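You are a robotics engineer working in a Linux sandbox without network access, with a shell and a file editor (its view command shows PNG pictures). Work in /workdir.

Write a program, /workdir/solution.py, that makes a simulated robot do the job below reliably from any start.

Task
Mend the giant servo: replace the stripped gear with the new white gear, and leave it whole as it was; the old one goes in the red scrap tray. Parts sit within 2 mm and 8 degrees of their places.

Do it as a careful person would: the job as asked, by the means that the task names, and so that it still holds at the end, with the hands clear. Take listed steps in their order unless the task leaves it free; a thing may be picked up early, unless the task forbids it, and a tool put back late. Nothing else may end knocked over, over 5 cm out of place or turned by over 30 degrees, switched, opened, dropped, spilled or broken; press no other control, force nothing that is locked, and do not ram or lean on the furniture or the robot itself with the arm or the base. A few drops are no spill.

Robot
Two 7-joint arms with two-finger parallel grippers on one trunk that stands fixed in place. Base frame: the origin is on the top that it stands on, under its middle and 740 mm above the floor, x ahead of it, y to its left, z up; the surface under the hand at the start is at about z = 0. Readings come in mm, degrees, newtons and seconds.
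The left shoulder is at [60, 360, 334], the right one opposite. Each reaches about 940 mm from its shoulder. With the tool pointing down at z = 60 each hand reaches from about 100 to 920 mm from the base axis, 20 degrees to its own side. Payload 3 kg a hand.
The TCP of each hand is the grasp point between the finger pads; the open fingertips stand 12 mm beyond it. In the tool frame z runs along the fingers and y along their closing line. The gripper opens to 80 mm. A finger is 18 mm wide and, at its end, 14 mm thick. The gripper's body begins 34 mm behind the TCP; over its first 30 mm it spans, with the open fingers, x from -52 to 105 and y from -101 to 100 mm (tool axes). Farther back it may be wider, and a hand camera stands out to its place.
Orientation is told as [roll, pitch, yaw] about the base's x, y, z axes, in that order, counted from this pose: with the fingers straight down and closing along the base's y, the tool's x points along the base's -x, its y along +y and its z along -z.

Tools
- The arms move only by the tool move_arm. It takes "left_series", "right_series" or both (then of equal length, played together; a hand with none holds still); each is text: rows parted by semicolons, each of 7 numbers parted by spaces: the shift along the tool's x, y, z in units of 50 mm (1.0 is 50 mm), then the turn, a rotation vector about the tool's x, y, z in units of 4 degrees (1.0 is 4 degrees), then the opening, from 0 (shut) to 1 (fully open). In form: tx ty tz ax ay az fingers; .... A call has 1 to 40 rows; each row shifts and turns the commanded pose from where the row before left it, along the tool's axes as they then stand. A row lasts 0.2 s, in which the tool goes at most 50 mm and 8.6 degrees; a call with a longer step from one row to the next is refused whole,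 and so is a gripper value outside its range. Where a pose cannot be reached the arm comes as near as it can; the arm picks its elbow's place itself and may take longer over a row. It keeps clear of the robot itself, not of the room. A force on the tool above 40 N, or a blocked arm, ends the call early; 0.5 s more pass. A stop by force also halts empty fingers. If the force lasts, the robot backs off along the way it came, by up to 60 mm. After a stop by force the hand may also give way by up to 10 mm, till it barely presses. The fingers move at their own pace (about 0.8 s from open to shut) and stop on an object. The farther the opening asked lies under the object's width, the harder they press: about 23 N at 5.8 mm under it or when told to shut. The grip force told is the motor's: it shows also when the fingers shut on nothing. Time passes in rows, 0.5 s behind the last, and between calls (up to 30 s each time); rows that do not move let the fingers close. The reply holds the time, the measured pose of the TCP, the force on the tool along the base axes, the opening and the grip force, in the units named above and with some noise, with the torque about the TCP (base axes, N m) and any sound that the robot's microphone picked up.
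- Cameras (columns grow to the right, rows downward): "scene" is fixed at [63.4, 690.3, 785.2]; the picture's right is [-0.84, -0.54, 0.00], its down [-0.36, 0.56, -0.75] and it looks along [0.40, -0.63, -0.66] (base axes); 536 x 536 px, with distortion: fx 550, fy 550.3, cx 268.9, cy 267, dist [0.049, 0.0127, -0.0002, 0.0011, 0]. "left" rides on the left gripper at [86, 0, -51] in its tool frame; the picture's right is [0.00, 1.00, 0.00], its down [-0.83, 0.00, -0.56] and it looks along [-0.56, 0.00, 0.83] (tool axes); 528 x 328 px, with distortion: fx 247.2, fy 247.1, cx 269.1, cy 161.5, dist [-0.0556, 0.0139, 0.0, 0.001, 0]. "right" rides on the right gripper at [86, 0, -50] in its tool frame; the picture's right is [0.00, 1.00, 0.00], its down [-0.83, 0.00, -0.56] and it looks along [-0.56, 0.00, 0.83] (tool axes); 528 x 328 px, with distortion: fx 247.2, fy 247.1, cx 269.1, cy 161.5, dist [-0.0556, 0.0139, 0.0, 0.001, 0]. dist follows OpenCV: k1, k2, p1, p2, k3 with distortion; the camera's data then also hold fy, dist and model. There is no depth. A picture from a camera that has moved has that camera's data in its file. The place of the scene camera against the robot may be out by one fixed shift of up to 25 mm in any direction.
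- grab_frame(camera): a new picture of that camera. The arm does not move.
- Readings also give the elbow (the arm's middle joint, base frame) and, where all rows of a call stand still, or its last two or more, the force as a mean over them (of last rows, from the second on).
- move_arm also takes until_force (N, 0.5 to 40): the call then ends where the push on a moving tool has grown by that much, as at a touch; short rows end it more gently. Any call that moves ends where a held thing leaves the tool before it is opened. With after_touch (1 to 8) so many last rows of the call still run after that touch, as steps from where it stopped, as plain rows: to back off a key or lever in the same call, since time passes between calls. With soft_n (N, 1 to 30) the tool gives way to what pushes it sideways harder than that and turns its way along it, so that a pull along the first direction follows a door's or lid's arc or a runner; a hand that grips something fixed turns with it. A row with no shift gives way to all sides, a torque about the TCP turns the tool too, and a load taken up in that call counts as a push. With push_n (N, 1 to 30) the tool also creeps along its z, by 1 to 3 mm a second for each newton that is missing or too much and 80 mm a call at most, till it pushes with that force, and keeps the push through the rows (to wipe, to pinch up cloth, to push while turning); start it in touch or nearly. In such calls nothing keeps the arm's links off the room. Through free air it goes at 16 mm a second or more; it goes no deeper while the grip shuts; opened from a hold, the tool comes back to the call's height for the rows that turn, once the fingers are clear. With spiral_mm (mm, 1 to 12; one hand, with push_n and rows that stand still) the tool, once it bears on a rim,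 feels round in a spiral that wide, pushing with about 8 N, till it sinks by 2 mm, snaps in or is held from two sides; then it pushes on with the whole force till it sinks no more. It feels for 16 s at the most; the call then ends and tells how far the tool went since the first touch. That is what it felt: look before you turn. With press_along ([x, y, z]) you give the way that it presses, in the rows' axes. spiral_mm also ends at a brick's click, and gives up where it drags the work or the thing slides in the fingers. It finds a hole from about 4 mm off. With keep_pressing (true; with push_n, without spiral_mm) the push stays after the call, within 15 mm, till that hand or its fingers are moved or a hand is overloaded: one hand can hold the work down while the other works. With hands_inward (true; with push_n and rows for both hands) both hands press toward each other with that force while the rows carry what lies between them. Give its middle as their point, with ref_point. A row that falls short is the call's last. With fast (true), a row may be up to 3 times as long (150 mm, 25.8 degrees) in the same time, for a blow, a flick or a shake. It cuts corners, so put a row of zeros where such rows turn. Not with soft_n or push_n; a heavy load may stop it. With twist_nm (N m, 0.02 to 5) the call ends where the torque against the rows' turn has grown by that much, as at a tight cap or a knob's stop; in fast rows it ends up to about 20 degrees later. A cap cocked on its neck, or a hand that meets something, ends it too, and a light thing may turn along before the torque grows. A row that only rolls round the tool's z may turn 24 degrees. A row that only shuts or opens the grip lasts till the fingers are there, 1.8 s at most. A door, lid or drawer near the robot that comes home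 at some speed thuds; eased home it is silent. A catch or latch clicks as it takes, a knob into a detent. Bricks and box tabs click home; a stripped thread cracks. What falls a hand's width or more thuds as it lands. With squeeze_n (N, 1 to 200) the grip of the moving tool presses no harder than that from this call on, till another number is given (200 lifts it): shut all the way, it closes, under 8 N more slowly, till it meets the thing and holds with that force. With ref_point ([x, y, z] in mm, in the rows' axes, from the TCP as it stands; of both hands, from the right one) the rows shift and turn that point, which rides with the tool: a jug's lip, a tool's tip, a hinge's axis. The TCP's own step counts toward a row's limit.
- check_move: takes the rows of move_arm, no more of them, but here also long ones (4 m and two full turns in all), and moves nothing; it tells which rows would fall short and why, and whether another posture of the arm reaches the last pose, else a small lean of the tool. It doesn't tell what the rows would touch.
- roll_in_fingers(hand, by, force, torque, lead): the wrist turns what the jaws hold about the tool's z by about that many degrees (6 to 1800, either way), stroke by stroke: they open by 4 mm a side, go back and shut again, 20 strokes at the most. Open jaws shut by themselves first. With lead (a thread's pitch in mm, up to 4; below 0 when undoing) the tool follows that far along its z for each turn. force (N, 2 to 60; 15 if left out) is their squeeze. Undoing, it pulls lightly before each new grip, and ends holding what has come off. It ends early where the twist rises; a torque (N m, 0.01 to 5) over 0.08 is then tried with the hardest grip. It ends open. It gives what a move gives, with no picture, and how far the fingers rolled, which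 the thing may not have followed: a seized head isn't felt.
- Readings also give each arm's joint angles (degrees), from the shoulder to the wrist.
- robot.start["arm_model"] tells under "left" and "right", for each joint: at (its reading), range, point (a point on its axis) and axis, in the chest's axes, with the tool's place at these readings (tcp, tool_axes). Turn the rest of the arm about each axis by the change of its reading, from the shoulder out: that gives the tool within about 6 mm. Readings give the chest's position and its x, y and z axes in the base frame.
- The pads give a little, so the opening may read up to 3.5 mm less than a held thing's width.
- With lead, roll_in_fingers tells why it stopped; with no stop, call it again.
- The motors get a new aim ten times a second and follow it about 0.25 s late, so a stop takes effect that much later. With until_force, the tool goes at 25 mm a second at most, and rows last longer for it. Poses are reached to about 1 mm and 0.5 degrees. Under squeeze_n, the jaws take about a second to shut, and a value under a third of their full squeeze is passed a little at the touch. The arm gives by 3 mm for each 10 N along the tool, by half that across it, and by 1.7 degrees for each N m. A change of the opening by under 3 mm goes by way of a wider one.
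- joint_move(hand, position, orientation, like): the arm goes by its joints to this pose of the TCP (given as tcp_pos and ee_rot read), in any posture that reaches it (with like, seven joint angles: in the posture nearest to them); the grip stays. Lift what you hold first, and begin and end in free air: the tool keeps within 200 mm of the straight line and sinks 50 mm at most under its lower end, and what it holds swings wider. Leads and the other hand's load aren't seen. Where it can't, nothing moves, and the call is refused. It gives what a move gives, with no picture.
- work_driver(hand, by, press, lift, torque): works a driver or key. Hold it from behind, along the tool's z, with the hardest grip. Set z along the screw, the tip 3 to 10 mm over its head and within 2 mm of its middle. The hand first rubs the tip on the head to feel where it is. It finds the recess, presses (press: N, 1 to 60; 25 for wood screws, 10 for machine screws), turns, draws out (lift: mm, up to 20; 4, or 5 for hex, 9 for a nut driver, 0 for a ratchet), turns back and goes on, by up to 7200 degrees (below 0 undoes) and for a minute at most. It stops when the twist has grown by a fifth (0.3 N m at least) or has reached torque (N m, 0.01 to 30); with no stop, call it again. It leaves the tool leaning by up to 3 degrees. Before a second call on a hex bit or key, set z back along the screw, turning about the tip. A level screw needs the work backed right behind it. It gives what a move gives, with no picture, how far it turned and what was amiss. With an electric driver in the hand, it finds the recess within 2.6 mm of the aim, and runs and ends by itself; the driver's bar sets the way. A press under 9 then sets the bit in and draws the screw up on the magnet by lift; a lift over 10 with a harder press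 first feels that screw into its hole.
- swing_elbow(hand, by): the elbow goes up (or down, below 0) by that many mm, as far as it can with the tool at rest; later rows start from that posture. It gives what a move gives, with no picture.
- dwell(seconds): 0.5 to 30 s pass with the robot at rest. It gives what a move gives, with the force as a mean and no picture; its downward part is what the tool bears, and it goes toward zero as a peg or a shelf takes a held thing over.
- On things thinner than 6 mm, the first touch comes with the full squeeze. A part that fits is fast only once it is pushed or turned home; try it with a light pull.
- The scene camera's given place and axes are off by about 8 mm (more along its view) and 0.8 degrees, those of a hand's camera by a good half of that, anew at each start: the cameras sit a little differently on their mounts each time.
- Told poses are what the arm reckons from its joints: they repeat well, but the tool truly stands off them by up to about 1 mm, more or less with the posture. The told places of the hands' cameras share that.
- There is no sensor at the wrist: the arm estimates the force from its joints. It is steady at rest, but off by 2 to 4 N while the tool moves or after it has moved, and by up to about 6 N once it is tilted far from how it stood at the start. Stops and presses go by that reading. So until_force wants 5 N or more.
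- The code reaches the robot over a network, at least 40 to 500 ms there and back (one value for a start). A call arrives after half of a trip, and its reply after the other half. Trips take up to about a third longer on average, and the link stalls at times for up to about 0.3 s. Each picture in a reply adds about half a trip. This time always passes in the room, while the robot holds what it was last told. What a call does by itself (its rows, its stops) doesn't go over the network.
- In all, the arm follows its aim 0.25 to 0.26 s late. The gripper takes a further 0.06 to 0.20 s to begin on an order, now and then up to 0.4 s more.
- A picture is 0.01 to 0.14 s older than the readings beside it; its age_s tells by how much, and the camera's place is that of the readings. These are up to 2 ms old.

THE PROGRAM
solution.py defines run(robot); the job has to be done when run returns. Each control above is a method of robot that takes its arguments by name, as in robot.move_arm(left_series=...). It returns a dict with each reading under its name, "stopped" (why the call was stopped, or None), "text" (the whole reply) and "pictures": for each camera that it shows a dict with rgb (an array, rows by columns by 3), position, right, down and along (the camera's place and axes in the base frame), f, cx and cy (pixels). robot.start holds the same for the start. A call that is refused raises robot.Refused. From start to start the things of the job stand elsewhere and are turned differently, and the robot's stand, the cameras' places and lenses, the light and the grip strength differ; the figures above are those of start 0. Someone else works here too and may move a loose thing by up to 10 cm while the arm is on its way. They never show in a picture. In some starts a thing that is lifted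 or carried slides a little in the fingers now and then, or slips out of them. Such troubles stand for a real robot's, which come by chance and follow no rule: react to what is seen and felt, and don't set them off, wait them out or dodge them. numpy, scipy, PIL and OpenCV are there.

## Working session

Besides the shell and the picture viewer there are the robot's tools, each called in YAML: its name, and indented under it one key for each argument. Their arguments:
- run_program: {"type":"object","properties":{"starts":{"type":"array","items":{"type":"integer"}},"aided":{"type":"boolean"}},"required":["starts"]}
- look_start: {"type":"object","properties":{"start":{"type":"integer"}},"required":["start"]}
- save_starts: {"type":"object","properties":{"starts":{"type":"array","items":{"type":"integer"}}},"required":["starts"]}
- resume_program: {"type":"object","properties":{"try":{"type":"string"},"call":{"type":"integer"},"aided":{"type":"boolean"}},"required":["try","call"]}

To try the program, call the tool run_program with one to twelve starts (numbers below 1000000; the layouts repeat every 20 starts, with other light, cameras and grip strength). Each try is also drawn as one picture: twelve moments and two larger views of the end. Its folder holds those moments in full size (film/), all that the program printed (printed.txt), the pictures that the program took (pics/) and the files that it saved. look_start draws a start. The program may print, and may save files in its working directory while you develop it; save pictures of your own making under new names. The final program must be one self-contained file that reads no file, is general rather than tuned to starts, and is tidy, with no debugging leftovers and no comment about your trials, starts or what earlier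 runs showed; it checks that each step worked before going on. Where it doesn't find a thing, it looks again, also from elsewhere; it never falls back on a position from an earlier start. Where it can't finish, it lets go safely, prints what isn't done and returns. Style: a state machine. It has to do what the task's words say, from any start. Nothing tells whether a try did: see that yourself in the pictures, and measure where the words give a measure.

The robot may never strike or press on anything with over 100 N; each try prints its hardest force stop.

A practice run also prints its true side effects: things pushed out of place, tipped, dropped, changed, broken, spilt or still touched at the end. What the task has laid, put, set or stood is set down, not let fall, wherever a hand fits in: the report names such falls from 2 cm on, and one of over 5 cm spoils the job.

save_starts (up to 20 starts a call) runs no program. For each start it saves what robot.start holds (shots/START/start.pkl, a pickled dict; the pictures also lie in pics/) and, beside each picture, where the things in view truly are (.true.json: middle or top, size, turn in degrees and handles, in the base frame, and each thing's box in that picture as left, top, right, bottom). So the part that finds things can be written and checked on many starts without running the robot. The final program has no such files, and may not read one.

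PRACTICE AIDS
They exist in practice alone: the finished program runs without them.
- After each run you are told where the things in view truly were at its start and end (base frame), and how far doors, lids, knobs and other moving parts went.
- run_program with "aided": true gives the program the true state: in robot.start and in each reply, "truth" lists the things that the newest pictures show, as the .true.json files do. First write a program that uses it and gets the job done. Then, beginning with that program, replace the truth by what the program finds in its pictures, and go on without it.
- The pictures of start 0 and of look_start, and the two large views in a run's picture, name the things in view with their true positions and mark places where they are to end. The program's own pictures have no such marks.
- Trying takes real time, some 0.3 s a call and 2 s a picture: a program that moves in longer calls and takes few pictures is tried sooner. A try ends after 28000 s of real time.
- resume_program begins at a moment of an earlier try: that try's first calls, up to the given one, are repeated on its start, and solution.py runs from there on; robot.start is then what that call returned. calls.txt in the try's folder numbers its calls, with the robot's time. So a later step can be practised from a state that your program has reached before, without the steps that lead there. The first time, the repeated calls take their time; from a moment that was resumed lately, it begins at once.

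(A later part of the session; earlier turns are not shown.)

```bash
cd /workdir; grep -v "^   #.*check\|^      ag" runs/017_start0/log.txt | cut -c1-210 | head -150
```

```text
== find_servo  t0 cpu0
   #1 t1.6 r 5r   [555.5, 62.9, 399.5] [0.0, 0.0, 0.1] F [-1.4, -2.1, 1.7] op 79.9 gf 0.1  
   #2 t2.6 l 2r   [444.4, 500.2, 399.9] [-0.1, -0.1, 0.1] F [-1.2, 1.0, -0.6] op 79.9 gf 0.0  
   #3 t8.6 r 27r   [298.7, -649.6, 399.4] [0.0, 0.0, 0.1] F [0.1, -1.1, 1.3] op 79.9 gf 0.0  
   #4 t12.2 l 15r   [389.8, 330.3, 390.1] [-0.1, 0.2, -89.8] F [-1.1, 0.4, -0.6] op 79.9 gf 0.1  
   #5 picture [-0.35  0.44  0.15]
== calibrate  t12 cpu1
   #6 t15.5 l 10r   [354.1, 196.5, 192.4] [0.0, 0.1, -90.1] F [-0.4, 0.5, 0.2] op 79.9 gf 0.0  
   #7 picture [-0.49  0.83 -0.1 ]
   #8 t18.2 l 9r   [347.3, 193.4, 190.9] [0.0, 0.0, -34.7] F [0.3, 0.6, 0.2] op 79.9 gf 0.1  
   #9 picture [-0.11  0.38  0.05]
   #10 t22.1 l 16r   [365.3, 192.7, 191.8] [0.0, -0.2, -144.5] F [-0.8, 0.6, -1.2] op 79.9 gf 0.1  
   #11 picture [-0.24  0.78 -0.15]
   mount [-0.06 -3.18  0.25] [0.02 0.33 0.22] servo at [357.2 189.4  12. ] yaw 0.1 tilt 0.0 | true [357.0, 190.0] z12.0 yaw 0.0 tilt 0
== survey  t22 cpu1
   #12 t24.8 l 9r   [357.4, 99.7, 175.9] [0.2, 0.0, -89.6] F [-0.5, -0.1, -1.8] op 79.9 gf 0.1  
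   #13 picture [-0.21  0.41 -0.15]
    scrap tray at [377.   25.4  11.7] yaw -28.6 tilt 0.0 | true [377.0, 25.0] z12.0 yaw 152.0 tilt 0 white gear at [287.3  29.3  20. ] yaw -0.0 tilt 0.0 | true [287.0, 30.0] z20.0 yaw 0.0 tilt 0
== choose_step  t25 cpu3
== approach servo arm t25 cpu3
   #15 t28.6 l 9r   [357.8, 204.6, 144.4] [0.2, -0.1, -90.3] F [-1.5, 0.2, -0.3] op 34.6 gf 0.0  
   #16 picture [-0.36  0.8  -0.1 ]
   -> servo arm at [357.5 205.1 110.3] yaw 0.2 tilt 0.0 | true [357.0, 206.0] z110.0 yaw 0.0 tilt 0 hold  servo [357.62 189.58] 0.13
== grasp servo arm t29 cpu3
   #17 t29.8 l 2r   [357.7, 204.5, 144.3] [-0.2, -0.4, -89.8] F [-1.0, -0.2, -0.2] op 34.6 gf 0.0  
   #18 t30.8 l 2r   [356.9, 205.2, 144.4] [-0.1, 0.3, -89.8] F [-0.5, -0.2, -0.3] op 34.6 gf 0.0  
   #19 t31.7 l 2r   [356.9, 205.2, 144.4] [-0.1, 0.3, -89.8] F [-0.6, 0.1, -0.4] op 34.6 gf 0.1  
   #20 t32.7 l 2r   [358.4, 205.0, 144.2] [0.2, -0.1, -89.8] F [-0.7, 0.4, -0.3] op 34.6 gf 0.1  
   #21 t35.1 l 9r U [358.8, 205.0, 124.8] [0.2, -0.1, -89.8] F [-0.4, 0.2, 0.6] op 34.6 gf 0.1  
   #22 t36.1 l 2r   [357.6, 205.1, 125.0] [0.2, -0.1, -89.8] F [-0.8, -0.8, 1.0] op 34.6 gf 0.1  
   #23 t38.3 l 3r   [357.6, 205.0, 126.1] [0.3, -0.2, -89.8] F [-0.8, -1.7, 1.7] op 17.5 gf 22.7  ['heard: pop']
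   -> servo arm at [357.5 205.1 110.3] yaw 0.2 tilt 0.0 | true [357.0, 205.0] z113.0 yaw 0.0 tilt 0 hold [ 0.16  0.   15.82] servo [357.62 189.58] 0.13
== lift servo arm t38 cpu3
   #24 t40.5 l 4r   [357.0, 204.8, 151.2] [0.2, -0.1, -89.8] F [-0.7, 0.2, -0.7] op 17.5 gf 23.7  
   #25 picture [-0.31  0.5  -0.2 ]
!! the servo arm has slid in the fingers
   -> servo arm at [356.9 204.9 138.1] yaw 0.1 tilt 0.1 | true [357.0, 205.0] z138.0 yaw 0.0 tilt 0 hold [ 0.11 -0.13 13.05] servo [357.62 189.58] 0.13
== park servo arm t40 cpu3
   #27 t45.2 l 19r   [276.8, -70.3, 68.9] [0.2, -0.1, -89.8] F [-1.2, 1.0, -0.4] op 17.5 gf 22.9  
   #28 picture [-0.41  0.8   0.2 ]
   #29 t50.3 l 22r U [276.7, -70.6, 26.1] [0.2, -0.1, -89.8] F [0.1, 0.6, 0.3] op 17.5 gf 22.2 STOP stopped in row 22 (left hand): the force on the tool changed 
   #30 t51.9 l 6r U [276.7, -70.6, 26.1] [0.2, -0.1, -89.8] F [-0.3, -0.5, 0.8] op 17.5 gf 22.7 STOP stopped in row 5 (left hand): the force on the tool changed  
   #31 t53.5 l 3r   [276.7, -70.6, 26.1] [0.2, -0.1, -89.8] F [0.4, -0.7, 0.3] op 34.4 gf 0.1  
   -> servo arm at [276.6 -70.5  13. ] yaw 0.1 tilt 0.1 | true [276.0, -70.0] z12.0 yaw -11.0 tilt 0 hold  servo [357.62 189.58] 0.13
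== check servo arm t54 cpu3
   #32 t54.7 l 3r   [276.7, -70.6, 53.8] [-0.1, 0.2, -89.8] F [-1.1, -1.5, -0.8] op 34.4 gf 0.0  
   #33 picture [-0.25  0.74 -0.15]
   -> servo arm at [276.6 -70.5  13. ] yaw 0.1 tilt 0.1 | true [276.0, -70.0] z12.0 yaw -11.0 tilt 0 hold  servo [357.62 189.58] 0.13
!! CHECK: the servo arm does not lie where it was put
== recover servo arm t55 cpu3
   #34 t56.1 l 3r   [276.7, -70.7, 54.0] [0.0, 0.2, -89.8] F [-0.6, -1.2, -0.7] op 34.4 gf 0.2  
   -> servo arm at [276.6 -70.5  13. ] yaw 0.1 tilt 0.1 | true [276.0, -70.0] z12.0 yaw -11.0 tilt 0 hold  servo [357.62 189.58] 0.13
== search servo arm t56 cpu3
   #36 t58.4 l 8r   [276.6, -32.7, 163.9] [0.0, -0.1, -89.9] F [-2.0, 0.0, -0.4] op 34.4 gf 0.1  
   #37 picture [-0.19  0.8  -0.2 ]
   -> servo arm at [276.4 -70.8  12. ] yaw -10.9 tilt 0.0 | true [276.0, -70.0] z12.0 yaw -11.0 tilt 0 hold  servo [357.62 189.58] 0.13
== approach servo arm t58 cpu4
   #40 t61.4 l 7r   [267.5, -115.2, 91.0] [-0.1, 0.1, -100.7] F [-0.2, -0.1, 0.0] op 34.4 gf 0.0  
   #41 picture [-0.53  0.59  0.1 ]
   #43 t64.3 l 10r   [281.1, -69.9, 93.1] [0.2, -0.2, -161.3] F [-1.1, -1.3, 0.2] op 34.4 gf 0.0  
   #44 picture [-0.07  1.01 -0.05]
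   #46 t67.4 l 11r   [276.2, -70.3, 45.5] [0.2, 0.1, -100.7] F [-0.2, -0.4, 0.8] op 34.4 gf 0.1  
   #47 picture [-0.49  0.64  0.1 ]
   -> servo arm at [276.7 -70.5  11.8] yaw -10.8 tilt 0.0 | true [276.0, -70.0] z12.0 yaw -11.0 tilt 0 hold  servo [357.62 189.58] 0.13
== grasp servo arm t67 cpu4
   #48 t68.5 l 2r   [276.1, -70.3, 45.5] [0.2, 0.1, -100.7] F [-0.2, -0.2, 1.1] op 34.4 gf 0.1  
   #49 t69.5 l 2r   [277.0, -70.9, 45.5] [-0.2, -0.2, -100.8] F [-0.1, 0.5, 0.2] op 34.4 gf 0.0  
   #50 t70.5 l 2r   [277.1, -70.9, 45.6] [-0.2, -0.3, -100.7] F [-0.6, 0.5, -0.2] op 34.4 gf 0.0  
   #51 t71.5 l 2r   [276.4, -69.9, 45.6] [0.2, 0.1, -101.2] F [-0.4, 0.1, 0.7] op 34.4 gf 0.2  
   #52 t73.9 l 9r U [276.5, -69.9, 25.8] [0.2, 0.1, -101.3] F [-0.7, 0.9, -0.2] op 34.4 gf 0.0  
   #53 t74.9 l 2r   [276.9, -70.2, 26.0] [-0.2, 0.5, -100.7] F [-0.7, -1.3, -0.1] op 34.4 gf 0.0  
   #54 t75.9 l 2r   [275.9, -70.9, 25.8] [0.2, 0.1, -100.8] F [0.9, -0.6, -0.9] op 34.4 gf 0.1  
   #55 t76.9 l 2r   [276.7, -70.1, 25.9] [-0.2, -0.2, -100.7] F [-0.3, -0.7, -1.0] op 34.4 gf 0.1  
   #56 t77.9 l 2r   [277.4, -70.9, 26.0] [-0.2, -0.2, -100.8] F [-0.8, 0.1, -1.2] op 34.4 gf 0.0  
   #57 t79.5 l 3r   [277.3, -71.0, 26.0] [0.2, 0.1, -100.8] F [-0.4, 1.9, -0.4] op 17.5 gf 23.2  
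   -> servo arm at [276.7 -70.5  11.8] yaw -10.8 tilt 0.0 | true [277.0, -70.0] z12.0 yaw -11.0 tilt 0 hold [ 0.36  0.   14.16] servo [357.62 189.58] 0.13
== lift servo arm t80 cpu4
   #58 t80.7 l 3r   [277.0, -70.8, 44.0] [0.2, 0.1, -100.7] F [-0.7, -0.8, 0.5] op 17.5 gf 23.0  
   #59 picture [-0.39  0.64 -0.  ]
   -> servo arm at [277.  -70.6  30.2] yaw -10.9 tilt 0.2 | true [276.0, -70.0] z30.0 yaw -11.0 tilt 0 hold [ 0.12 -0.04 13.79] servo [357.62 189.58] 0.13
== park servo arm t81 cpu4
   #61 t82.2 l 3r   [277.0, -71.0, 68.7] [0.3, -0.1, -90.1] F [-0.8, -0.4, -0.5] op 17.5 gf 23.0  
   #62 picture [-0.55  0.5  -0.  ]
   #63 t87.2 l 21r U [277.9, -70.6, 25.7] [0.3, -0.1, -90.1] F [-0.1, 0.6, -0.6] op 17.5 gf 23.1 STOP stopped in row 21 (left hand): the force on the tool changed 
   #64 t88.8 l 3r   [277.9, -70.6, 25.7] [0.3, -0.1, -90.1] F [0.1, 0.3, -0.8] op 34.4 gf 0.1  
   -> servo arm at [278.  -70.4  11.8] yaw -0.2 tilt 0.4 | true [277.0, -70.0] z12.0 yaw 0.0 tilt 0 hold  servo [357.62 189.58] 0.13
== check servo arm t89 cpu4
   #65 t90.0 l 3r   [277.6, -71.1, 53.7] [0.3, -0.1, -90.1] F [-0.8, 0.4, -2.0] op 34.4 gf 0.1  
   #66 picture [-0.45  0.6   0.1 ]
   -> servo arm at [277.9 -70.4  11.8] yaw -0.3 tilt 0.4 | true [277.0, -70.0] z12.0 yaw 0.0 tilt 0 hold  servo [357.62 189.58] 0.13
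== choose_step servo arm t90 cpu4
== approach gear cover t90 cpu4
   #68 t94.7 l 19r   [357.4, 190.5, 138.4] [0.1, 0.2, -89.7] F [-1.4, -0.7, -0.2] op 58.3 gf 0.0  
   #69 picture [-0.48  0.63  0.25]
   -> gear cover at [357.4 189.7  70.2] yaw 0.2 tilt 0.0 | true [357.0, 190.0] z70.0 yaw 0.0 tilt 0 hold  servo [357.49 189.87] 0.19
== grasp gear cover t95 cpu4
   #70 t95.8 l 2r   [358.1, 189.5, 138.3] [-0.4, 0.0, -89.7] F [-1.6, 1.0, -1.7] op 58.3 gf 0.1  
   #71 t96.8 l 2r   [357.5, 189.4, 138.8] [0.1, 0.2, -89.7] F [-0.7, -0.1, -0.9] op 58.3 gf 0.0  
   #72 t97.8 l 2r   [357.0, 190.2, 138.8] [0.1, 0.2, -89.7] F [-1.6, 0.6, -1.4] op 58.3 gf 0.0  
   #73 t98.8 l 2r   [357.4, 189.7, 138.3] [0.0, -0.2, -90.2] F [-0.1, 1.3, -0.6] op 58.3 gf 0.1  
   #74 t102.4 l 15r U [357.0, 189.2, 95.3] [0.0, -0.2, -90.2] F [-0.4, 1.4, -0.2] op 58.3 gf 0.0  
   #75 t103.4 l 2r   [357.9, 189.9, 95.2] [0.0, -0.2, -89.6] F [0.6, 1.1, 1.0] op 58.3 gf 0.0  
   #76 t104.4 l 2r   [357.8, 189.7, 96.1] [-0.3, 0.2, -89.6] F [0.6, 0.4, 0.7] op 58.3 gf 0.0  
   #77 t105.4 l 2r   [356.8, 189.2, 95.9] [0.4, 0.1, -90.1] F [0.3, 0.4, -0.1] op 58.3 gf 0.1  
   #78 t106.4 l 2r   [357.8, 189.6, 96.1] [0.0, -0.2, -89.7] F [-0.3, 0.1, -1.0] op 58.3 gf 0.1  
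   #79 t108.0 l 3r   [357.4, 189.7, 96.0] [-0.1, -0.2, -89.7] F [-0.8, -0.1, -0.4] op 39.6 gf 23.0  
   -> gear cover at [357.4 189.7  70.2] yaw 0.2 tilt 0.0 | true [357.0, 190.0] z70.0 yaw 0.0 tilt 0 hold [ 0.12  0.   26.18] servo [357.49 189.87] 0.19
== lift gear cover t108 cpu4
   #80 t110.4 l 9r   [357.6, 190.0, 175.3] [-0.1, -0.2, -89.7] F [-0.1, 1.1, -0.5] op 39.6 gf 22.8  ['heard: pop']
   #81 picture [-0.4   0.59 -0.05]
   -> gear cover at [357.6 189.8 149.7] yaw 0.1 tilt 0.3 | true [357.0, 190.0] z150.0 yaw 0.0 tilt 0 hold [-0.23  0.06 25.85] servo [357.49 189.87] 0.19
== park gear cover t110 cpu4
   #83 t115.9 l 23r   [378.3, -131.2, 90.9] [-0.2, 0.0, -89.6] F [-1.6, 0.1, -0.6] op 39.6 gf 22.9  
   #84 picture [-0.36  0.61  0.05]
   #85 t121.8 l 25r U [378.5, -130.7, 38.2] [-0.1, 0.0, -89.6] F [-0.8, 0.9, 0.6] op 39.6 gf 23.0 STOP stopped in row 25 (left hand): the force on the tool changed 
   #86 t123.5 l 5r U [378.3, -130.5, 38.2] [-0.2, 0.0, -89.6] F [-1.1, -0.3, 2.5] op 39.6 gf 23.2 STOP stopped in row 5 (left hand): the force on the tool changed  
   #87 t125.1 l 3r   [378.3, -130.4, 38.1] [-0.2, 0.0, -89.6] F [-0.7, -0.3, 1.7] op 57.6 gf 0.2  
   -> gear cover at [ 378.3 -130.8   12.5] yaw 0.2 tilt 0.3 | true [377.0, -130.0] z12.0 yaw 0.0 tilt 0 hold  servo [357.49 189.87] 0.19
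== check gear cover t125 cpu5
   #88 t126.3 l 3r   [377.9, -130.9, 77.1] [-0.2, 0.0, -89.7] F [-1.6, 0.7, -1.2] op 57.6 gf 0.0  
   #89 picture [-0.31  0.71  0.15]
   -> gear cover at [ 378.1 -130.8   12.3] yaw 0.2 tilt 0.3 | true [377.0, -130.0] z12.0 yaw 0.0 tilt 0 hold  servo [357.49 189.87] 0.19
== choose_step gear cover t126 cpu5
== approach output gear t126 cpu5
   #91 t132.2 l 25r   [357.1, 205.7, 140.2] [-0.1, 0.0, -89.6] F [-0.1, -0.3, -1.0] op 23.6 gf 0.1  
   #92 picture [-0.45  0.81 -0.05]
   -> output gear at [357.4 205.1  93.3] yaw 0.3 tilt 0.0 | true [357.0, 206.0] z93.0 yaw 0.0 tilt 0 hold  servo [357.54 189.53] 0.34
== grasp output gear t132 cpu5
   #93 t133.4 l 2r   [357.4, 204.7, 140.2] [0.2, 0.2, -90.0] F [-0.8, 0.0, 0.1] op 23.6 gf 0.0  
   #94 t134.4 l 2r   [357.2, 205.3, 140.1] [-0.1, 0.0, -89.6] F [-1.0, -1.0, -0.4] op 23.6 gf 0.1  
   #95 t135.4 l 2r   [357.1, 205.3, 140.0] [-0.1, 0.0, -89.6] F [-0.7, -1.0, -0.5] op 23.6 gf 0.1  
   #96 t136.4 l 2r   [357.5, 204.6, 140.0] [-0.1, 0.0, -89.6] F [-1.6, -0.3, -0.6] op 23.6 gf 0.0  
   #97 t139.0 l 10r U [357.4, 204.6, 114.8] [-0.1, 0.0, -89.6] F [-1.8, -0.3, 0.2] op 23.6 gf 0.2  
   #98 t140.0 l 2r   [358.1, 205.2, 115.0] [0.3, 0.3, -89.6] F [-1.5, 0.4, 0.3] op 23.6 gf 0.1  
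   #99 t141.0 l 2r   [356.7, 205.6, 114.9] [0.2, -0.5, -89.6] F [-0.7, 1.3, 0.8] op 23.6 gf 0.0  
   #100 t142.0 l 2r   [357.4, 205.0, 114.8] [-0.1, 0.0, -89.6] F [-0.6, 1.6, 0.3] op 23.6 gf 0.1  
   #101 t143.4 l 3r   [357.4, 204.9, 114.8] [-0.1, 0.0, -90.1] F [-0.2, 1.0, 0.5] op 11.2 gf 22.9  
   -> output gear at [357.4 205.1  93.3] yaw 0.3 tilt 0.0 | true [357.0, 206.0] z93.0 yaw 0.0 tilt 0 hold [ 0.19  0.   21.47] servo [357.54 189.53] 0.34
== lift output gear t143 cpu5
   #102 t145.2 l 6r   [358.0, 204.7, 163.3] [-0.1, 0.0, -90.1] F [-1.1, -0.2, -1.3] op 11.2 gf 23.4  
   #103 picture [-0.5   0.51 -0.25]
   -> output gear at [358.  205.  141.7] yaw 0.3 tilt 0.0 | true [358.0, 206.0] z141.0 yaw 0.0 tilt 0 hold [ 0.34  0.   21.57] servo [357.54 189.53] 0.34
== park output gear t145 cpu5
   #105 t151.5 l 27r   [278.4, -170.0, 79.3] [-0.1, 0.1, -90.0] F [-0.7, -0.6, -1.1] op 11.2 gf 23.4  
   #106 picture [-0.45  0.83 -0.2 ]
   #107 t156.7 l 22r U [278.3, -170.1, 34.2] [-0.1, 0.1, -90.0] F [-0.6, -0.3, 0.5] op 11.2 gf 23.3 STOP stopped in row 22 (left hand): the force on the tool changed 
   #108 t158.1 l 5r U [278.4, -170.2, 34.2] [-0.1, 0.1, -90.0] F [-0.3, 0.1, 0.5] op 11.2 gf 22.9 STOP stopped in row 5 (left hand): the force on the tool changed  
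   #109 t159.5 l 3r   [278.4, -170.2, 34.1] [-0.1, 0.1, -90.0] F [-0.4, 0.0, -0.1] op 24.1 gf 0.0  
   -> output gear at [ 278.4 -169.8   12.6] yaw 0.4 tilt 0.1 | true [278.0, -169.0] z12.0 yaw 0.0 tilt 0 hold  servo [357.54 189.53] 0.34
== check output gear t160 cpu5
```

View /workdir/runs/017_start0/film.png

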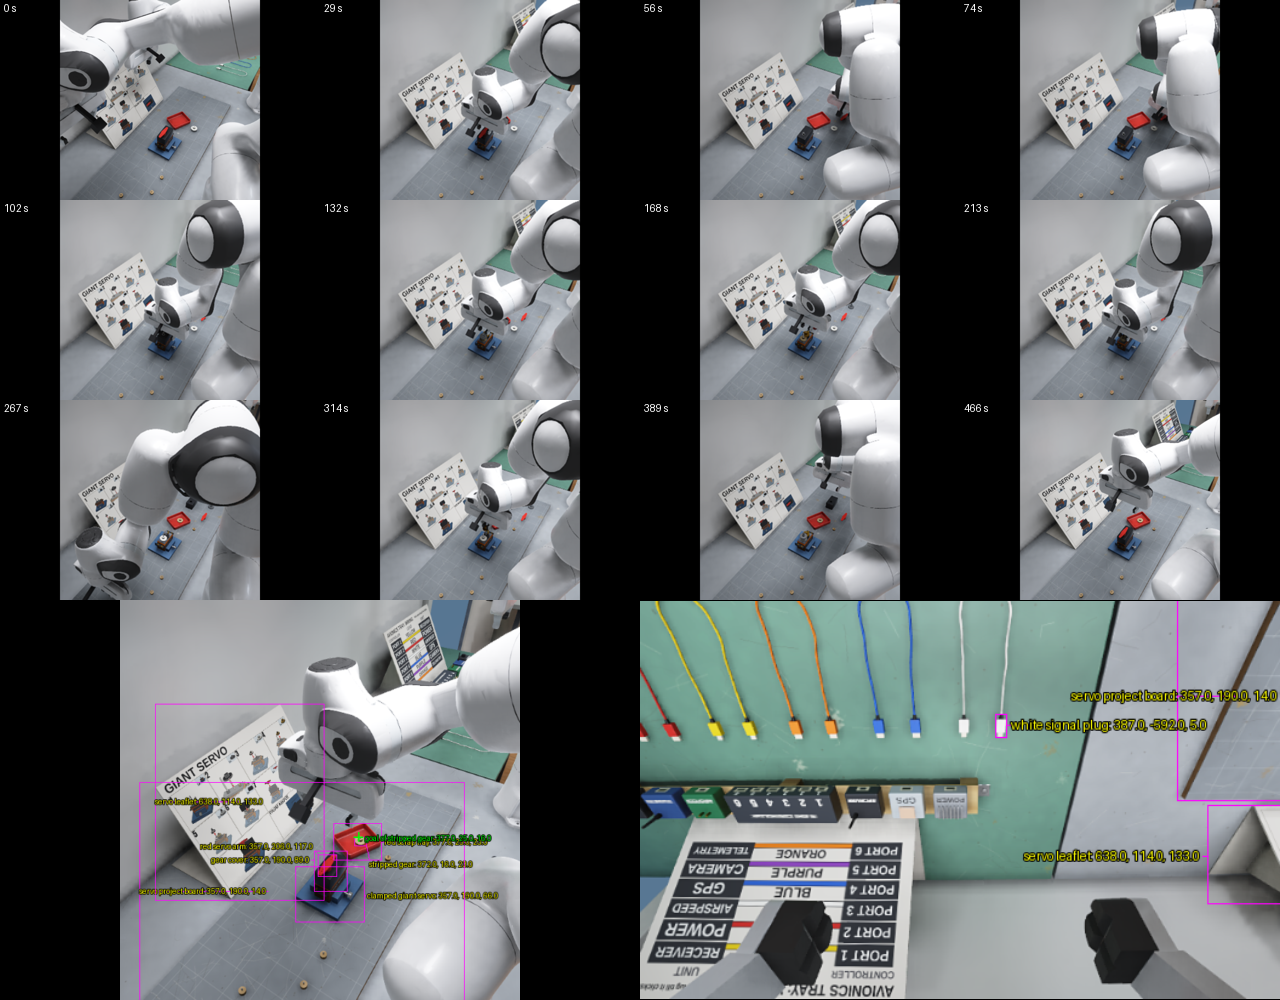

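```bash
cd /workdir && ls -l --time-style=full-iso runs/017_start0/ | awk '{print $7,$9}' | sort | sed -n '1,3p;$p'; ls runs/017_start0/v*.pkl | wc -l; grep -v "^   #.*check\|^      ag\| 2r   \|picture" runs/017_start0/log.txt | cut -c1-200 | awk '/== approach brass gear/{f=1} f' | head -190
```

```text
 
00:00:00.000000000 calls.txt
00:00:00.000000000 film.png
18:12:25.730619302 film
69
== approach brass gear t161 cpu5
   #113 t166.8 l 26r   [357.4, 184.5, 140.3] [-0.3, 0.3, -89.6] F [-0.9, -2.1, -1.1] op 24.1 gf 0.0  
   -> brass gear at [357.3 184.   85.3] yaw 0.2 tilt 0.0 | true [357.0, 184.0] z85.0 yaw 0.0 tilt 0 hold  servo [357.29 189.57] 0.2
== grasp brass gear t167 cpu5
   #119 t174.2 l 13r U [357.7, 183.8, 105.3] [0.0, -0.1, -89.6] F [-0.4, 1.2, -0.3] op 24.1 gf 0.0  
   #124 t179.8 l 3r   [357.1, 184.5, 106.1] [-0.3, 0.2, -89.9] F [-1.1, -0.7, 2.5] op 10.8 gf 22.9  
   -> brass gear at [357.3 184.   85.3] yaw 0.2 tilt 0.0 | true [357.0, 184.0] z85.0 yaw 0.0 tilt 0 hold [-0.58  0.   20.79] servo [357.29 189.57] 0.2
== lift brass gear t180 cpu5
   #125 t181.6 l 6r   [356.1, 184.3, 154.7] [-0.3, 0.2, -89.9] F [-1.3, 0.7, -1.5] op 10.8 gf 23.1  
   -> brass gear at [356.1 183.8 133.9] yaw 0.2 tilt 0.1 | true [356.0, 184.0] z134.0 yaw 0.0 tilt 0 hold [-0.58  0.1  20.79] servo [357.29 189.57] 0.2
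== park brass gear t182 cpu5
   #128 t187.5 l 25r   [395.8, 550.3, 72.4] [-0.2, 0.1, -89.5] F [-2.4, -1.2, 0.8] op 10.8 gf 23.1  
   #130 t191.9 l 20r U [396.7, 549.9, 33.2] [-0.2, 0.1, -89.5] F [-0.7, -0.2, 1.4] op 10.8 gf 23.0 STOP stopped in row 18 (left hand): the force on the tool changed 
   #131 t193.3 l 5r U [395.3, 550.3, 33.2] [-0.2, 0.1, -89.5] F [-1.2, 0.7, 0.4] op 10.8 gf 23.0 STOP stopped in row 4 (left hand): the force on the tool changed  
   #132 t194.7 l 3r   [395.3, 550.4, 33.2] [-0.2, 0.1, -89.5] F [-0.8, 1.1, 0.3] op 23.8 gf 0.1  
   -> brass gear at [395.3 549.8  12.3] yaw 0.6 tilt 0.1 | true [395.0, 550.0] z12.0 yaw 0.0 tilt 0 hold  servo [357.29 189.57] 0.2
== check brass gear t195 cpu6
   #133 t195.9 l 3r   [395.7, 549.9, 56.2] [-0.2, 0.1, -89.5] F [-0.6, 0.1, -1.6] op 23.8 gf 0.1  
   -> brass gear at [395.6 549.8  12.3] yaw 0.4 tilt 0.1 | true [395.0, 550.0] z12.0 yaw 0.0 tilt 0 hold  servo [357.29 189.57] 0.2
== choose_step brass gear t196 cpu6
== approach stripped gear t196 cpu6
   #136 t201.8 l 25r   [356.1, 204.5, 139.2] [0.1, 0.0, -89.9] F [-1.6, 0.4, 0.7] op 23.8 gf 0.1  
   -> stripped gear at [357.5 205.3  80.2] yaw 0.4 tilt 0.0 | true [357.0, 206.0] z80.0 yaw 0.0 tilt 0 hold  servo [357.66 189.7 ] 0.42
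== grasp stripped gear t202 cpu6
   #142 t209.3 l 14r U [357.6, 205.9, 98.2] [-0.4, 0.0, -89.7] F [-0.3, 1.2, 1.0] op 23.8 gf 0.1  
   #147 t214.7 l 3r   [357.1, 205.5, 98.0] [-0.2, -0.5, -89.7] F [-0.8, 0.8, -1.0] op 10.8 gf 23.3  
   -> stripped gear at [357.5 205.3  80.2] yaw 0.4 tilt 0.0 | true [356.0, 206.0] z80.0 yaw 0.0 tilt 0 hold [-0.03  0.   17.8 ] servo [357.66 189.7 ] 0.42
== lift stripped gear t215 cpu6
   #148 t216.7 l 7r   [357.2, 204.6, 150.6] [-0.2, -0.5, -89.7] F [-1.2, 0.6, -1.8] op 10.8 gf 22.9  
   -> stripped gear at [357.2 204.3 132.9] yaw 0.4 tilt 0.0 | true [357.0, 205.0] z133.0 yaw 0.0 tilt 0 hold [-0.12  0.03 17.66] servo [357.66 189.7 ] 0.42
== scrap stripped gear t217 cpu6
   #151 t220.2 l 13r   [371.7, 14.8, 122.4] [-0.2, -0.3, -89.7] F [0.3, 0.7, -0.5] op 10.8 gf 23.2  
   #153 t221.9 l 4r   [372.8, 16.6, 58.7] [0.0, -0.5, -89.7] F [-1.4, -0.9, 1.0] op 10.8 gf 22.9  
   #155 t225.8 l 15r U [372.9, 16.0, 33.9] [0.0, -0.5, -89.6] F [0.6, -0.5, -0.1] op 10.8 gf 23.1 STOP stopped in row 15 (left hand): the force on the tool changed 
   #156 t227.5 l 5r U [373.0, 16.0, 33.9] [0.0, -0.5, -89.6] F [0.0, 0.0, -0.5] op 10.8 gf 22.6 STOP stopped in row 5 (left hand): the force on the tool changed  
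   #157 t229.1 l 3r   [372.9, 16.0, 33.9] [0.0, -0.5, -89.6] F [-0.4, -0.2, -1.1] op 23.8 gf 0.0  
   -> stripped gear at [372.7  15.7  16.3] yaw 0.5 tilt 0.3 | true [372.0, 16.0] z16.0 yaw 0.0 tilt 0 hold  servo [357.66 189.7 ] 0.42
== check stripped gear t229 cpu6
   #158 t230.2 l 3r   [372.6, 16.0, 60.9] [0.0, -0.4, -89.6] F [-1.9, 0.9, 0.3] op 23.8 gf 0.0  
   -> stripped gear at [372.9  15.9  16.3] yaw 0.5 tilt 0.3 | true [372.0, 16.0] z16.0 yaw 0.0 tilt 0 hold  servo [357.66 189.7 ] 0.42
== choose_step stripped gear t230 cpu6
== approach white gear t230 cpu6
   #162 t232.7 l 7r   [287.0, -15.3, 98.8] [-0.1, -0.1, -90.1] F [0.4, -0.4, -0.2] op 23.8 gf 0.1  
   #165 t235.7 l 10r   [290.7, 30.1, 101.6] [-0.3, 0.3, -150.1] F [-0.1, -0.3, 0.1] op 23.8 gf 0.0  
   #168 t237.6 l 5r   [287.8, 29.6, 53.8] [0.4, -0.1, -135.2] F [-0.9, -0.1, -0.2] op 23.8 gf 0.1  
   -> white gear at [287.8  29.5  20.1] yaw -0.3 tilt 0.0 | true [287.0, 30.0] z20.0 yaw 0.0 tilt 0 hold  servo [357.66 189.7 ] 0.42
== grasp white gear t238 cpu7
   #171 t241.0 l 8r U [287.6, 30.1, 38.1] [-0.1, 0.0, -135.2] F [-1.4, -0.4, -0.8] op 23.8 gf 0.2  
   #176 t246.5 l 3r   [287.9, 30.4, 37.7] [0.4, -0.1, -135.2] F [1.0, -0.3, 0.8] op 10.8 gf 23.3  
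   -> white gear at [287.8  29.5  20.1] yaw -0.3 tilt 0.0 | true [287.0, 30.0] z20.0 yaw 0.0 tilt 0 hold [-0.74  0.   17.6 ] servo [357.66 189.7 ] 0.42
== lift white gear t246 cpu7
   #177 t247.9 l 4r   [288.1, 30.7, 57.8] [0.3, -0.1, -135.2] F [-1.1, -0.1, 0.3] op 10.8 gf 23.4  
   -> white gear at [287.6  30.1  40.2] yaw -0.3 tilt 0.1 | true [287.0, 31.0] z40.0 yaw 0.0 tilt 0 hold [-0.74  0.   17.6 ] servo [357.66 189.7 ] 0.42
== seat white gear t248 cpu7
   #180 t251.7 l 14r   [357.6, 205.5, 149.6] [0.1, -0.1, -89.6] F [-1.0, 0.6, 0.0] op 10.8 gf 23.1  
   #183 t259.4 l 30r U [357.6, 205.8, 97.6] [0.5, 0.1, -89.6] F [-0.4, -0.6, 0.5] op 10.8 gf 22.8 STOP stopped in row 30 (left hand): the force on the tool changed 
   #184 t260.8 l 3r   [357.6, 205.8, 97.5] [0.5, 0.1, -89.6] F [-0.1, -0.2, 1.0] op 23.8 gf 0.1  
   -> white gear at [357.7 205.1  80. ] yaw 45.3 tilt 0.2 | true [357.0, 205.0] z80.0 yaw 46.0 tilt 0 hold  servo [357.43 189.58] 0.07
== check white gear t261 cpu7
   #185 t262.2 l 4r   [357.2, 205.7, 146.1] [0.5, 0.1, -89.6] F [0.2, 0.7, 0.1] op 23.8 gf 0.0  
   -> white gear at [357.5 205.   80.2] yaw 0.2 tilt 0.0 | true [357.0, 205.0] z80.0 yaw 46.0 tilt 0 hold  servo [357.58 189.42] 0.21
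== choose_step white gear t262 cpu7
== approach brass gear t262 cpu7
   #189 t267.4 l 21r   [396.6, 504.6, 94.2] [-0.3, -0.2, -89.8] F [0.2, -0.1, -0.2] op 23.8 gf 0.1  
   #191 t269.2 l 5r   [395.2, 549.5, 49.6] [0.4, -0.2, -90.0] F [-0.3, 0.7, 0.4] op 23.8 gf 0.1  
   -> brass gear at [395.4 549.9  12.2] yaw -0.6 tilt 0.1 | true [395.0, 550.0] z12.0 yaw 0.0 tilt 0 hold  servo [357.58 189.42] 0.21
== grasp brass gear t269 cpu7
   #197 t275.5 l 8r U [394.6, 550.1, 32.0] [-0.1, 0.1, -90.3] F [-0.7, -0.8, -0.8] op 23.8 gf 0.0  
   #199 t278.1 l 3r   [395.6, 549.8, 31.9] [0.1, -0.3, -90.8] F [-1.6, -1.0, -0.1] op 10.8 gf 23.1  
   -> brass gear at [395.4 549.9  12.2] yaw -0.6 tilt 0.1 | true [396.0, 550.0] z12.0 yaw 0.0 tilt 0 hold [ 0.22  0.   19.7 ] servo [357.58 189.42] 0.21
== lift brass gear t278 cpu7
   #200 t279.3 l 3r   [396.0, 549.8, 47.0] [0.2, -0.3, -90.8] F [0.0, -1.6, -0.1] op 10.8 gf 22.7  
   -> brass gear at [395.8 549.8  27.4] yaw -0.6 tilt 0.2 | true [396.0, 550.0] z27.0 yaw 0.0 tilt 0 hold [ 0.13 -0.21 19.51] servo [357.58 189.42] 0.21
== seat brass gear t279 cpu7
   #203 t282.5 l 25r   [379.4, 393.6, 92.2] [0.2, -0.1, -90.6] F [-0.4, -1.1, 0.8] op 0.0 gf 18.0 STOP stopped in row 12 (left hand): the held thing left the tool; 
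   -> brass gear at [395.8 549.8  27.4] yaw -0.6 tilt 0.2 | true [384.0, 450.0] z10.0 yaw 7.0 tilt 17 hold [ 0.13 -0.21 19.51] servo [357.58 189.42] 0.21
!! SEAT: a move was stopped
== recover brass gear t282 cpu7
   #204 t284.1 l 3r   [379.4, 393.7, 92.1] [0.2, -0.1, -90.6] F [0.0, -1.2, 0.6] op 23.9 gf 0.1  
   -> brass gear at [379.2 393.7  72.6] yaw -0.4 tilt 0.3 | true [384.0, 450.0] z10.0 yaw 7.0 tilt 17 hold  servo [357.58 189.42] 0.21
== search brass gear t284 cpu8
   #206 t285.8 l 5r   [378.8, 430.9, 163.8] [0.0, 0.3, -89.8] F [-1.9, 0.5, 0.3] op 23.9 gf 0.1  
   -> brass gear at [384.9 450.3  12. ] yaw -0.3 tilt 0.0 | true [384.0, 450.0] z10.0 yaw 7.0 tilt 17 hold  servo [357.58 189.42] 0.21
== approach brass gear t286 cpu8
   #210 t287.8 l 5r   [385.4, 404.7, 94.3] [0.1, -0.1, -90.3] F [0.3, 1.1, 1.2] op 23.9 gf 0.0  
   #213 t290.7 l 10r   [387.9, 451.6, 94.1] [0.1, -0.3, -150.2] F [-1.0, 0.2, -2.6] op 23.9 gf 0.1  
   #216 t293.8 l 11r   [385.5, 450.5, 55.2] [-5.8, 3.5, -90.9] F [-0.3, -0.4, -0.1] op 23.9 gf 0.0  
   -> brass gear at [384.3 451.6  13.4] yaw -2.1 tilt 7.8 | true [384.0, 450.0] z10.0 yaw 7.0 tilt 17 hold  servo [357.58 189.42] 0.21
== grasp brass gear t294 cpu8
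   #222 t300.4 l 9r U [385.0, 450.8, 35.4] [-6.1, 4.9, -92.3] F [0.2, 0.5, 0.6] op 23.9 gf 0.0  
   #226 t304.9 l 3r   [385.6, 451.0, 35.7] [-6.5, 4.6, -92.3] F [-2.0, -1.7, 3.0] op 10.6 gf 23.5  
   -> brass gear at [384.3 451.6  13.4] yaw -2.1 tilt 7.8 | true [384.0, 450.0] z11.0 yaw 9.0 tilt 5 hold [-0.4   0.   20.66] servo [357.58 189.42] 0.21
== lift brass gear t305 cpu8
   #227 t306.3 l 4r   [385.7, 451.1, 61.9] [-6.5, 4.6, -92.3] F [-0.2, -0.2, -1.5] op 10.6 gf 23.2  
!! the brass gear has slid in the fingers
   -> brass gear at [384.3 451.   38.1] yaw -1.7 tilt 6.3 | true [384.0, 450.0] z37.0 yaw 9.0 tilt 5 hold [-1.89  0.15 22.32] servo [357.58 189.42] 0.21
== seat brass gear t306 cpu8
   #230 t311.5 l 21r   [357.6, 183.4, 157.3] [-0.2, 3.9, -89.9] F [-0.4, 0.4, -0.9] op 10.6 gf 22.8  
   #232 t312.9 l 3r   [357.3, 184.2, 145.8] [0.2, 4.2, -89.8] F [-1.5, -0.1, -1.3] op 10.6 gf 23.0  
   #235 t320.6 l 27r U [357.5, 184.6, 108.5] [-0.2, 3.9, -89.8] F [-1.9, 1.1, 0.0] op 10.4 gf 23.2 STOP stopped in row 26 (left hand): the force on the tool changed 
   #236 t322.0 l 3r   [358.2, 183.6, 108.6] [-0.2, 3.9, -89.8] F [-0.5, -0.5, 0.4] op 24.5 gf 0.0  
   -> brass gear at [357.4 184.4  85.8] yaw 0.4 tilt 0.2 | true [357.0, 184.0] z85.0 yaw 11.0 tilt 0 hold  servo [357.32 189.52] 0.12
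== check brass gear t322 cpu8
   #237 t323.2 l 3r   [357.0, 183.3, 145.1] [-0.2, 3.9, -89.8] F [0.2, -0.4, 0.2] op 24.5 gf 0.1  
   -> brass gear at [357.5 184.1  85.3] yaw 0.2 tilt 0.0 | true [357.0, 184.0] z85.0 yaw 11.0 tilt 0 hold  servo [357.5 189.6] 0.16
== choose_step brass gear t323 cpu8
== approach output gear t323 cpu8
   #241 t329.8 l 28r   [276.6, -212.9, 103.6] [0.1, 0.4, -89.9] F [0.9, 0.0, 0.8] op 24.5 gf 0.0  
   #243 t331.6 l 5r   [278.9, -170.2, 58.7] [0.0, -0.3, -89.9] F [0.3, 0.2, 0.6] op 24.5 gf 0.0  
   -> output gear at [ 278.3 -169.4   12.5] yaw 0.3 tilt 0.1 | true [278.0, -169.0] z12.0 yaw 0.0 tilt 0 hold  servo [357.5 189.6] 0.16
== grasp output gear t332 cpu9
   #246 t335.3 l 10r U [278.0, -169.5, 34.0] [-0.3, 0.1, -89.4] F [0.1, 0.1, 0.4] op 24.5 gf 0.0  
   #251 t340.7 l 3r   [278.0, -169.4, 33.9] [-0.3, 0.1, -89.4] F [-0.6, 0.2, -0.1] op 11.3 gf 22.9  
   -> output gear at [ 278.3 -169.4   12.5] yaw 0.3 tilt 0.1 | true [277.0, -169.0] z12.0 yaw 0.0 tilt 1 hold [-0.    0.   21.42] servo [357.5 189.6] 0.16
== lift output gear t341 cpu9
   #252 t342.1 l 4r   [277.8, -170.0, 56.2] [-0.3, 0.1, -89.4] F [-1.2, -0.7, 0.1] op 11.3 gf 22.9  
   -> output gear at [ 278.  -170.1   35. ] yaw 0.3 tilt 0.1 | true [277.0, -170.0] z34.0 yaw 0.0 tilt 1 hold [-0.18  0.32 21.14] servo [357.5 189.6] 0.16
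== seat output gear t342 cpu9
   #255 t348.2 l 26r   [357.1, 204.1, 163.2] [0.2, 0.1, -89.5] F [0.7, 0.2, 0.6] op 11.3 gf 22.6  
   #257 t349.6 l 3r   [357.1, 206.2, 144.5] [-0.3, 0.2, -89.9] F [0.3, -0.8, -0.6] op 11.3 gf 23.4  
   #261 t358.0 l 24r U [357.1, 205.2, 114.6] [0.0, -0.1, -89.4] F [0.3, 0.0, -1.0] op 11.2 gf 22.6 STOP stopped in row 24 (left hand): the force on the tool changed 
   #262 t359.4 l 3r   [357.1, 205.2, 114.5] [0.0, -0.1, -89.4] F [0.2, -0.4, -1.7] op 24.1 gf 0.0  
   -> output gear at [357.2 205.1  93.2] yaw 0.3 tilt 0.3 | true [356.0, 206.0] z93.0 yaw 0.0 tilt 0 hold  servo [357.3  189.65] 0.07
== check output gear t359 cpu9
   #263 t360.6 l 3r   [356.6, 205.1, 146.2] [0.0, -0.1, -89.4] F [-0.7, -0.4, -0.5] op 24.1 gf 0.0  
   -> output gear at [357.5 205.2  93.3] yaw 0.3 tilt 0.0 | true [356.0, 206.0] z93.0 yaw 0.0 tilt 0 hold  servo [357.61 189.64] 0.33
== choose_step output gear t361 cpu9
== approach gear cover t361 cpu9
   #267 t366.8 l 26r   [377.3, -176.5, 114.6] [-0.1, 0.1, -89.8] F [-1.7, -0.3, 1.3] op 58.1 gf 0.0  
   #269 t368.5 l 5r   [377.2, -130.6, 70.8] [0.0, 0.0, -89.8] F [-0.2, 0.9, -0.4] op 58.1 gf 0.1  
   -> gear cover at [ 378.  -131.    12.3] yaw 0.2 tilt 0.3 | true [377.0, -130.0] z12.0 yaw 0.0 tilt 0 hold  servo [357.61 189.64] 0.33
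== grasp gear cover t368 cpu9
   #275 t375.7 l 12r U [377.5, -131.6, 37.6] [-0.5, -0.3, -89.8] F [0.3, -0.2, 1.2] op 58.1 gf 0.0  
   #280 t381.2 l 3r   [377.6, -130.2, 37.7] [-0.1, 0.0, -89.8] F [-0.1, -0.9, -2.0] op 39.8 gf 23.0  
   -> gear cover at [ 378.  -131.    12.3] yaw 0.2 tilt 0.3 | true [377.0, -130.0] z12.0 yaw 0.0 tilt 0 hold [-0.88  0.   25.59] servo [357.61 189.64] 0.33
== lift gear cover t381 cpu9
   #281 t383.4 l 4r   [378.4, -129.7, 67.5] [0.0, 0.0, -89.8] F [-0.6, 0.5, 0.2] op 0.0 gf 18.0 STOP stopped in row 4 (left hand): the held thing left the tool;  
   -> gear cover at [ 378.  -131.    12.3] yaw 0.2 tilt 0.3 | true [377.0, -129.0] z12.0 yaw 1.0 tilt 0 hold [-0.88  0.   25.59] servo [357.61 189.64] 0.33
!! LIFT: a move was stopped
== recover gear cover t383 cpu9
   #282 t385.2 l 3r   [378.4, -129.7, 67.4] [0.0, 0.0, -89.8] F [-0.5, 0.7, 0.2] op 58.3 gf 0.0  
   -> gear cover at [ 378.4 -130.5   42.1] yaw 0.2 tilt 0.3 | true [377.0, -129.0] z12.0 yaw 1.0 tilt 0 hold  servo [357.61 189.64] 0.33
== search gear cover t385 cpu9
   #284 t387.3 l 7r   [378.6, -92.9, 164.0] [0.0, -0.1, -89.8] F [-1.2, -0.2, 0.2] op 58.3 gf 0.0  
   -> gear cover at [ 377.7 -129.3   12.3] yaw 1.0 tilt 0.0 | true [377.0, -129.0] z12.0 yaw 1.0 tilt 0 hold  servo [357.61 189.64] 0.33
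== approach gear cover t387 cpu10
   #288 t390.7 l 7r   [378.2, -174.6, 114.7] [-0.1, 0.2, -89.0] F [-1.7, 1.5, -0.1] op 58.3 gf 0.2  
   #291 t393.6 l 10r   [380.5, -128.7, 93.8] [0.3, 0.0, -148.8] F [-0.2, 0.7, 0.7] op 58.3 gf 0.1  
   #294 t396.7 l 11r   [377.7, -128.7, 70.3] [-0.1, -0.2, -89.5] F [-0.5, 0.1, -1.1] op 58.3 gf 0.0  
   -> gear cover at [ 377.6 -129.5   12.2] yaw 1.0 tilt 0.0 | true [377.0, -129.0] z12.0 yaw 1.0 tilt 0 hold  servo [357.61 189.64] 0.33
== grasp gear cover t397 cpu11
   #300 t403.8 l 12r U [376.9, -129.0, 38.3] [0.3, 0.1, -89.0] F [1.3, 0.5, -0.3] op 58.3 gf 0.1  
   #305 t409.2 l 3r   [377.1, -130.2, 37.5] [0.0, 0.5, -89.0] F [-0.6, 0.6, -0.9] op 39.8 gf 22.9  
   -> gear cover at [ 377.6 -129.5   12.2] yaw 1.0 tilt 0.0 | true [376.0, -129.0] z12.0 yaw 1.0 tilt 0 hold [ 0.42  0.   25.66] servo [357.61 189.64] 0.33
== lift gear cover t409 cpu11
   #306 t410.6 l 4r   [376.7, -129.4, 67.4] [0.0, 0.4, -89.0] F [0.3, 0.4, -0.5] op 39.8 gf 22.9  
   -> gear cover at [ 376.8 -129.    42.6] yaw 0.8 tilt 0.2 | true [376.0, -128.0] z42.0 yaw 1.0 tilt 0 hold [ 0.19  0.08 25.03] servo [357.61 189.64] 0.33
== seat gear cover t411 cpu11
   #309 t415.9 l 22r   [357.9, 189.0, 173.8] [-0.2, 0.6, -89.6] F [-0.4, -0.6, -0.6] op 39.8 gf 22.5  
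   #311 t417.5 l 4r   [357.5, 189.1, 147.9] [0.2, 0.9, -89.5] F [0.6, 0.3, -0.9] op 39.8 gf 22.4  
   #315 t427.8 l 34r U [357.2, 188.6, 95.5] [-0.1, 1.1, -89.4] F [-0.2, 0.4, 0.5] op 39.8 gf 23.2 STOP stopped in row 34 (left hand): the force on the tool changed ['heard: snap']
   #316 t429.2 l 3r   [357.2, 188.6, 95.5] [0.0, 1.1, -89.4] F [-0.6, -0.5, 1.1] op 57.8 gf 0.1  
   -> gear cover at [357.3 189.5  70.5] yaw 0.5 tilt 0.2 | true [357.0, 190.0] z70.0 yaw 0.0 tilt 0 hold  servo [357.35 189.69] 0.24
== check gear cover t429 cpu11
   #317 t430.4 l 3r   [357.4, 187.9, 134.9] [-0.1, 1.1, -89.4] F [-0.3, -0.7, 0.1] op 57.8 gf 0.2  
   -> gear cover at [357.2 189.7  70.2] yaw 0.4 tilt 0.0 | true [357.0, 190.0] z70.0 yaw 0.0 tilt 0 hold  servo [357.2  189.71] 0.38
== choose_step gear cover t430 cpu11
== approach servo arm t430 cpu11
   #321 t435.8 l 22r   [277.4, -115.6, 91.0] [0.1, 0.3, -90.2] F [0.4, -0.2, 0.4] op 33.7 gf 0.0  
   #323 t437.6 l 5r   [277.8, -69.5, 45.4] [0.4, -0.2, -90.2] F [0.0, -1.1, -0.1] op 33.7 gf 0.1  
   -> servo arm at [278.1 -70.3  11.9] yaw -0.3 tilt 0.4 | true [277.0, -70.0] z12.0 yaw 0.0 tilt 0 hold  servo [357.2  189.71] 0.38
== grasp servo arm t438 cpu11
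   #328 t443.2 l 9r U [278.1, -70.3, 25.9] [0.0, -0.2, -90.0] F [0.1, 0.3, 0.8] op 33.7 gf 0.0  
   #329 t444.8 l 3r   [278.0, -70.3, 25.9] [0.0, -0.2, -90.0] F [0.0, 0.4, 0.6] op 17.3 gf 23.3  
   -> servo arm at [278.1 -70.3  11.9] yaw -0.3 tilt 0.4 | true [277.0, -70.0] z12.0 yaw 0.0 tilt 0 hold [-0.04  0.   13.96] servo [357.2  189.71] 0.38
== lift servo arm t445 cpu11
   #330 t445.9 l 3r   [277.6, -69.8, 44.3] [0.0, -0.2, -90.0] F [-1.3, -1.3, 0.0] op 17.3 gf 22.8  
   -> servo arm at [277.7 -69.9  30.3] yaw -0.3 tilt 0.3 | true [277.0, -69.0] z30.0 yaw 0.0 tilt 0 hold [-0.06  0.09 13.93] servo [357.2  189.71] 0.38
== seat servo arm t446 cpu11
   #333 t451.1 l 21r   [356.0, 205.4, 150.9] [0.2, 0.1, -89.2] F [-1.8, 1.2, -0.1] op 17.3 gf 23.2  
   #335 t452.5 l 3r   [357.4, 204.8, 137.7] [-0.2, -0.1, -89.2] F [-1.2, -0.6, 0.6] op 17.3 gf 23.2  
   #339 t457.8 l 16r U [357.3, 204.9, 131.9] [-0.2, -0.1, -89.2] F [-1.5, 1.0, 1.7] op 17.3 gf 22.9 STOP stopped in row 9 (left hand): the force on the tool changed  
   #340 t460.4 l 12r U [357.1, 205.1, 124.1] [-0.1, -0.2, -89.2] F [-0.2, -0.2, -1.0] op 17.3 gf 22.9 STOP stopped in row 10 (left hand): the force on the tool changed ['heard: snap']
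   #341 t461.8 l 3r   [356.7, 206.1, 124.7] [-0.1, -0.2, -89.2] F [-0.1, 0.9, 0.1] op 34.4 gf 0.0  
   -> servo arm at [356.9 205.  110.3] yaw 0.6 tilt 0.1 | true [357.0, 206.0] z110.0 yaw 0.0 tilt 0 hold  servo [357.11 189.6 ] 0.42
== check servo arm t462 cpu11
   #342 t463.0 l 3r   [356.6, 205.7, 151.1] [-0.2, -0.2, -89.2] F [0.0, -1.0, -1.5] op 34.4 gf 0.0  
   -> servo arm at [357.1 205.4 110.2] yaw 0.3 tilt 0.0 | true [357.0, 206.0] z110.0 yaw 0.0 tilt 0 hold  servo [357.21 189.82] 0.31
== choose_step servo arm t463 cpu11
== inspect servo arm t463 cpu11
```

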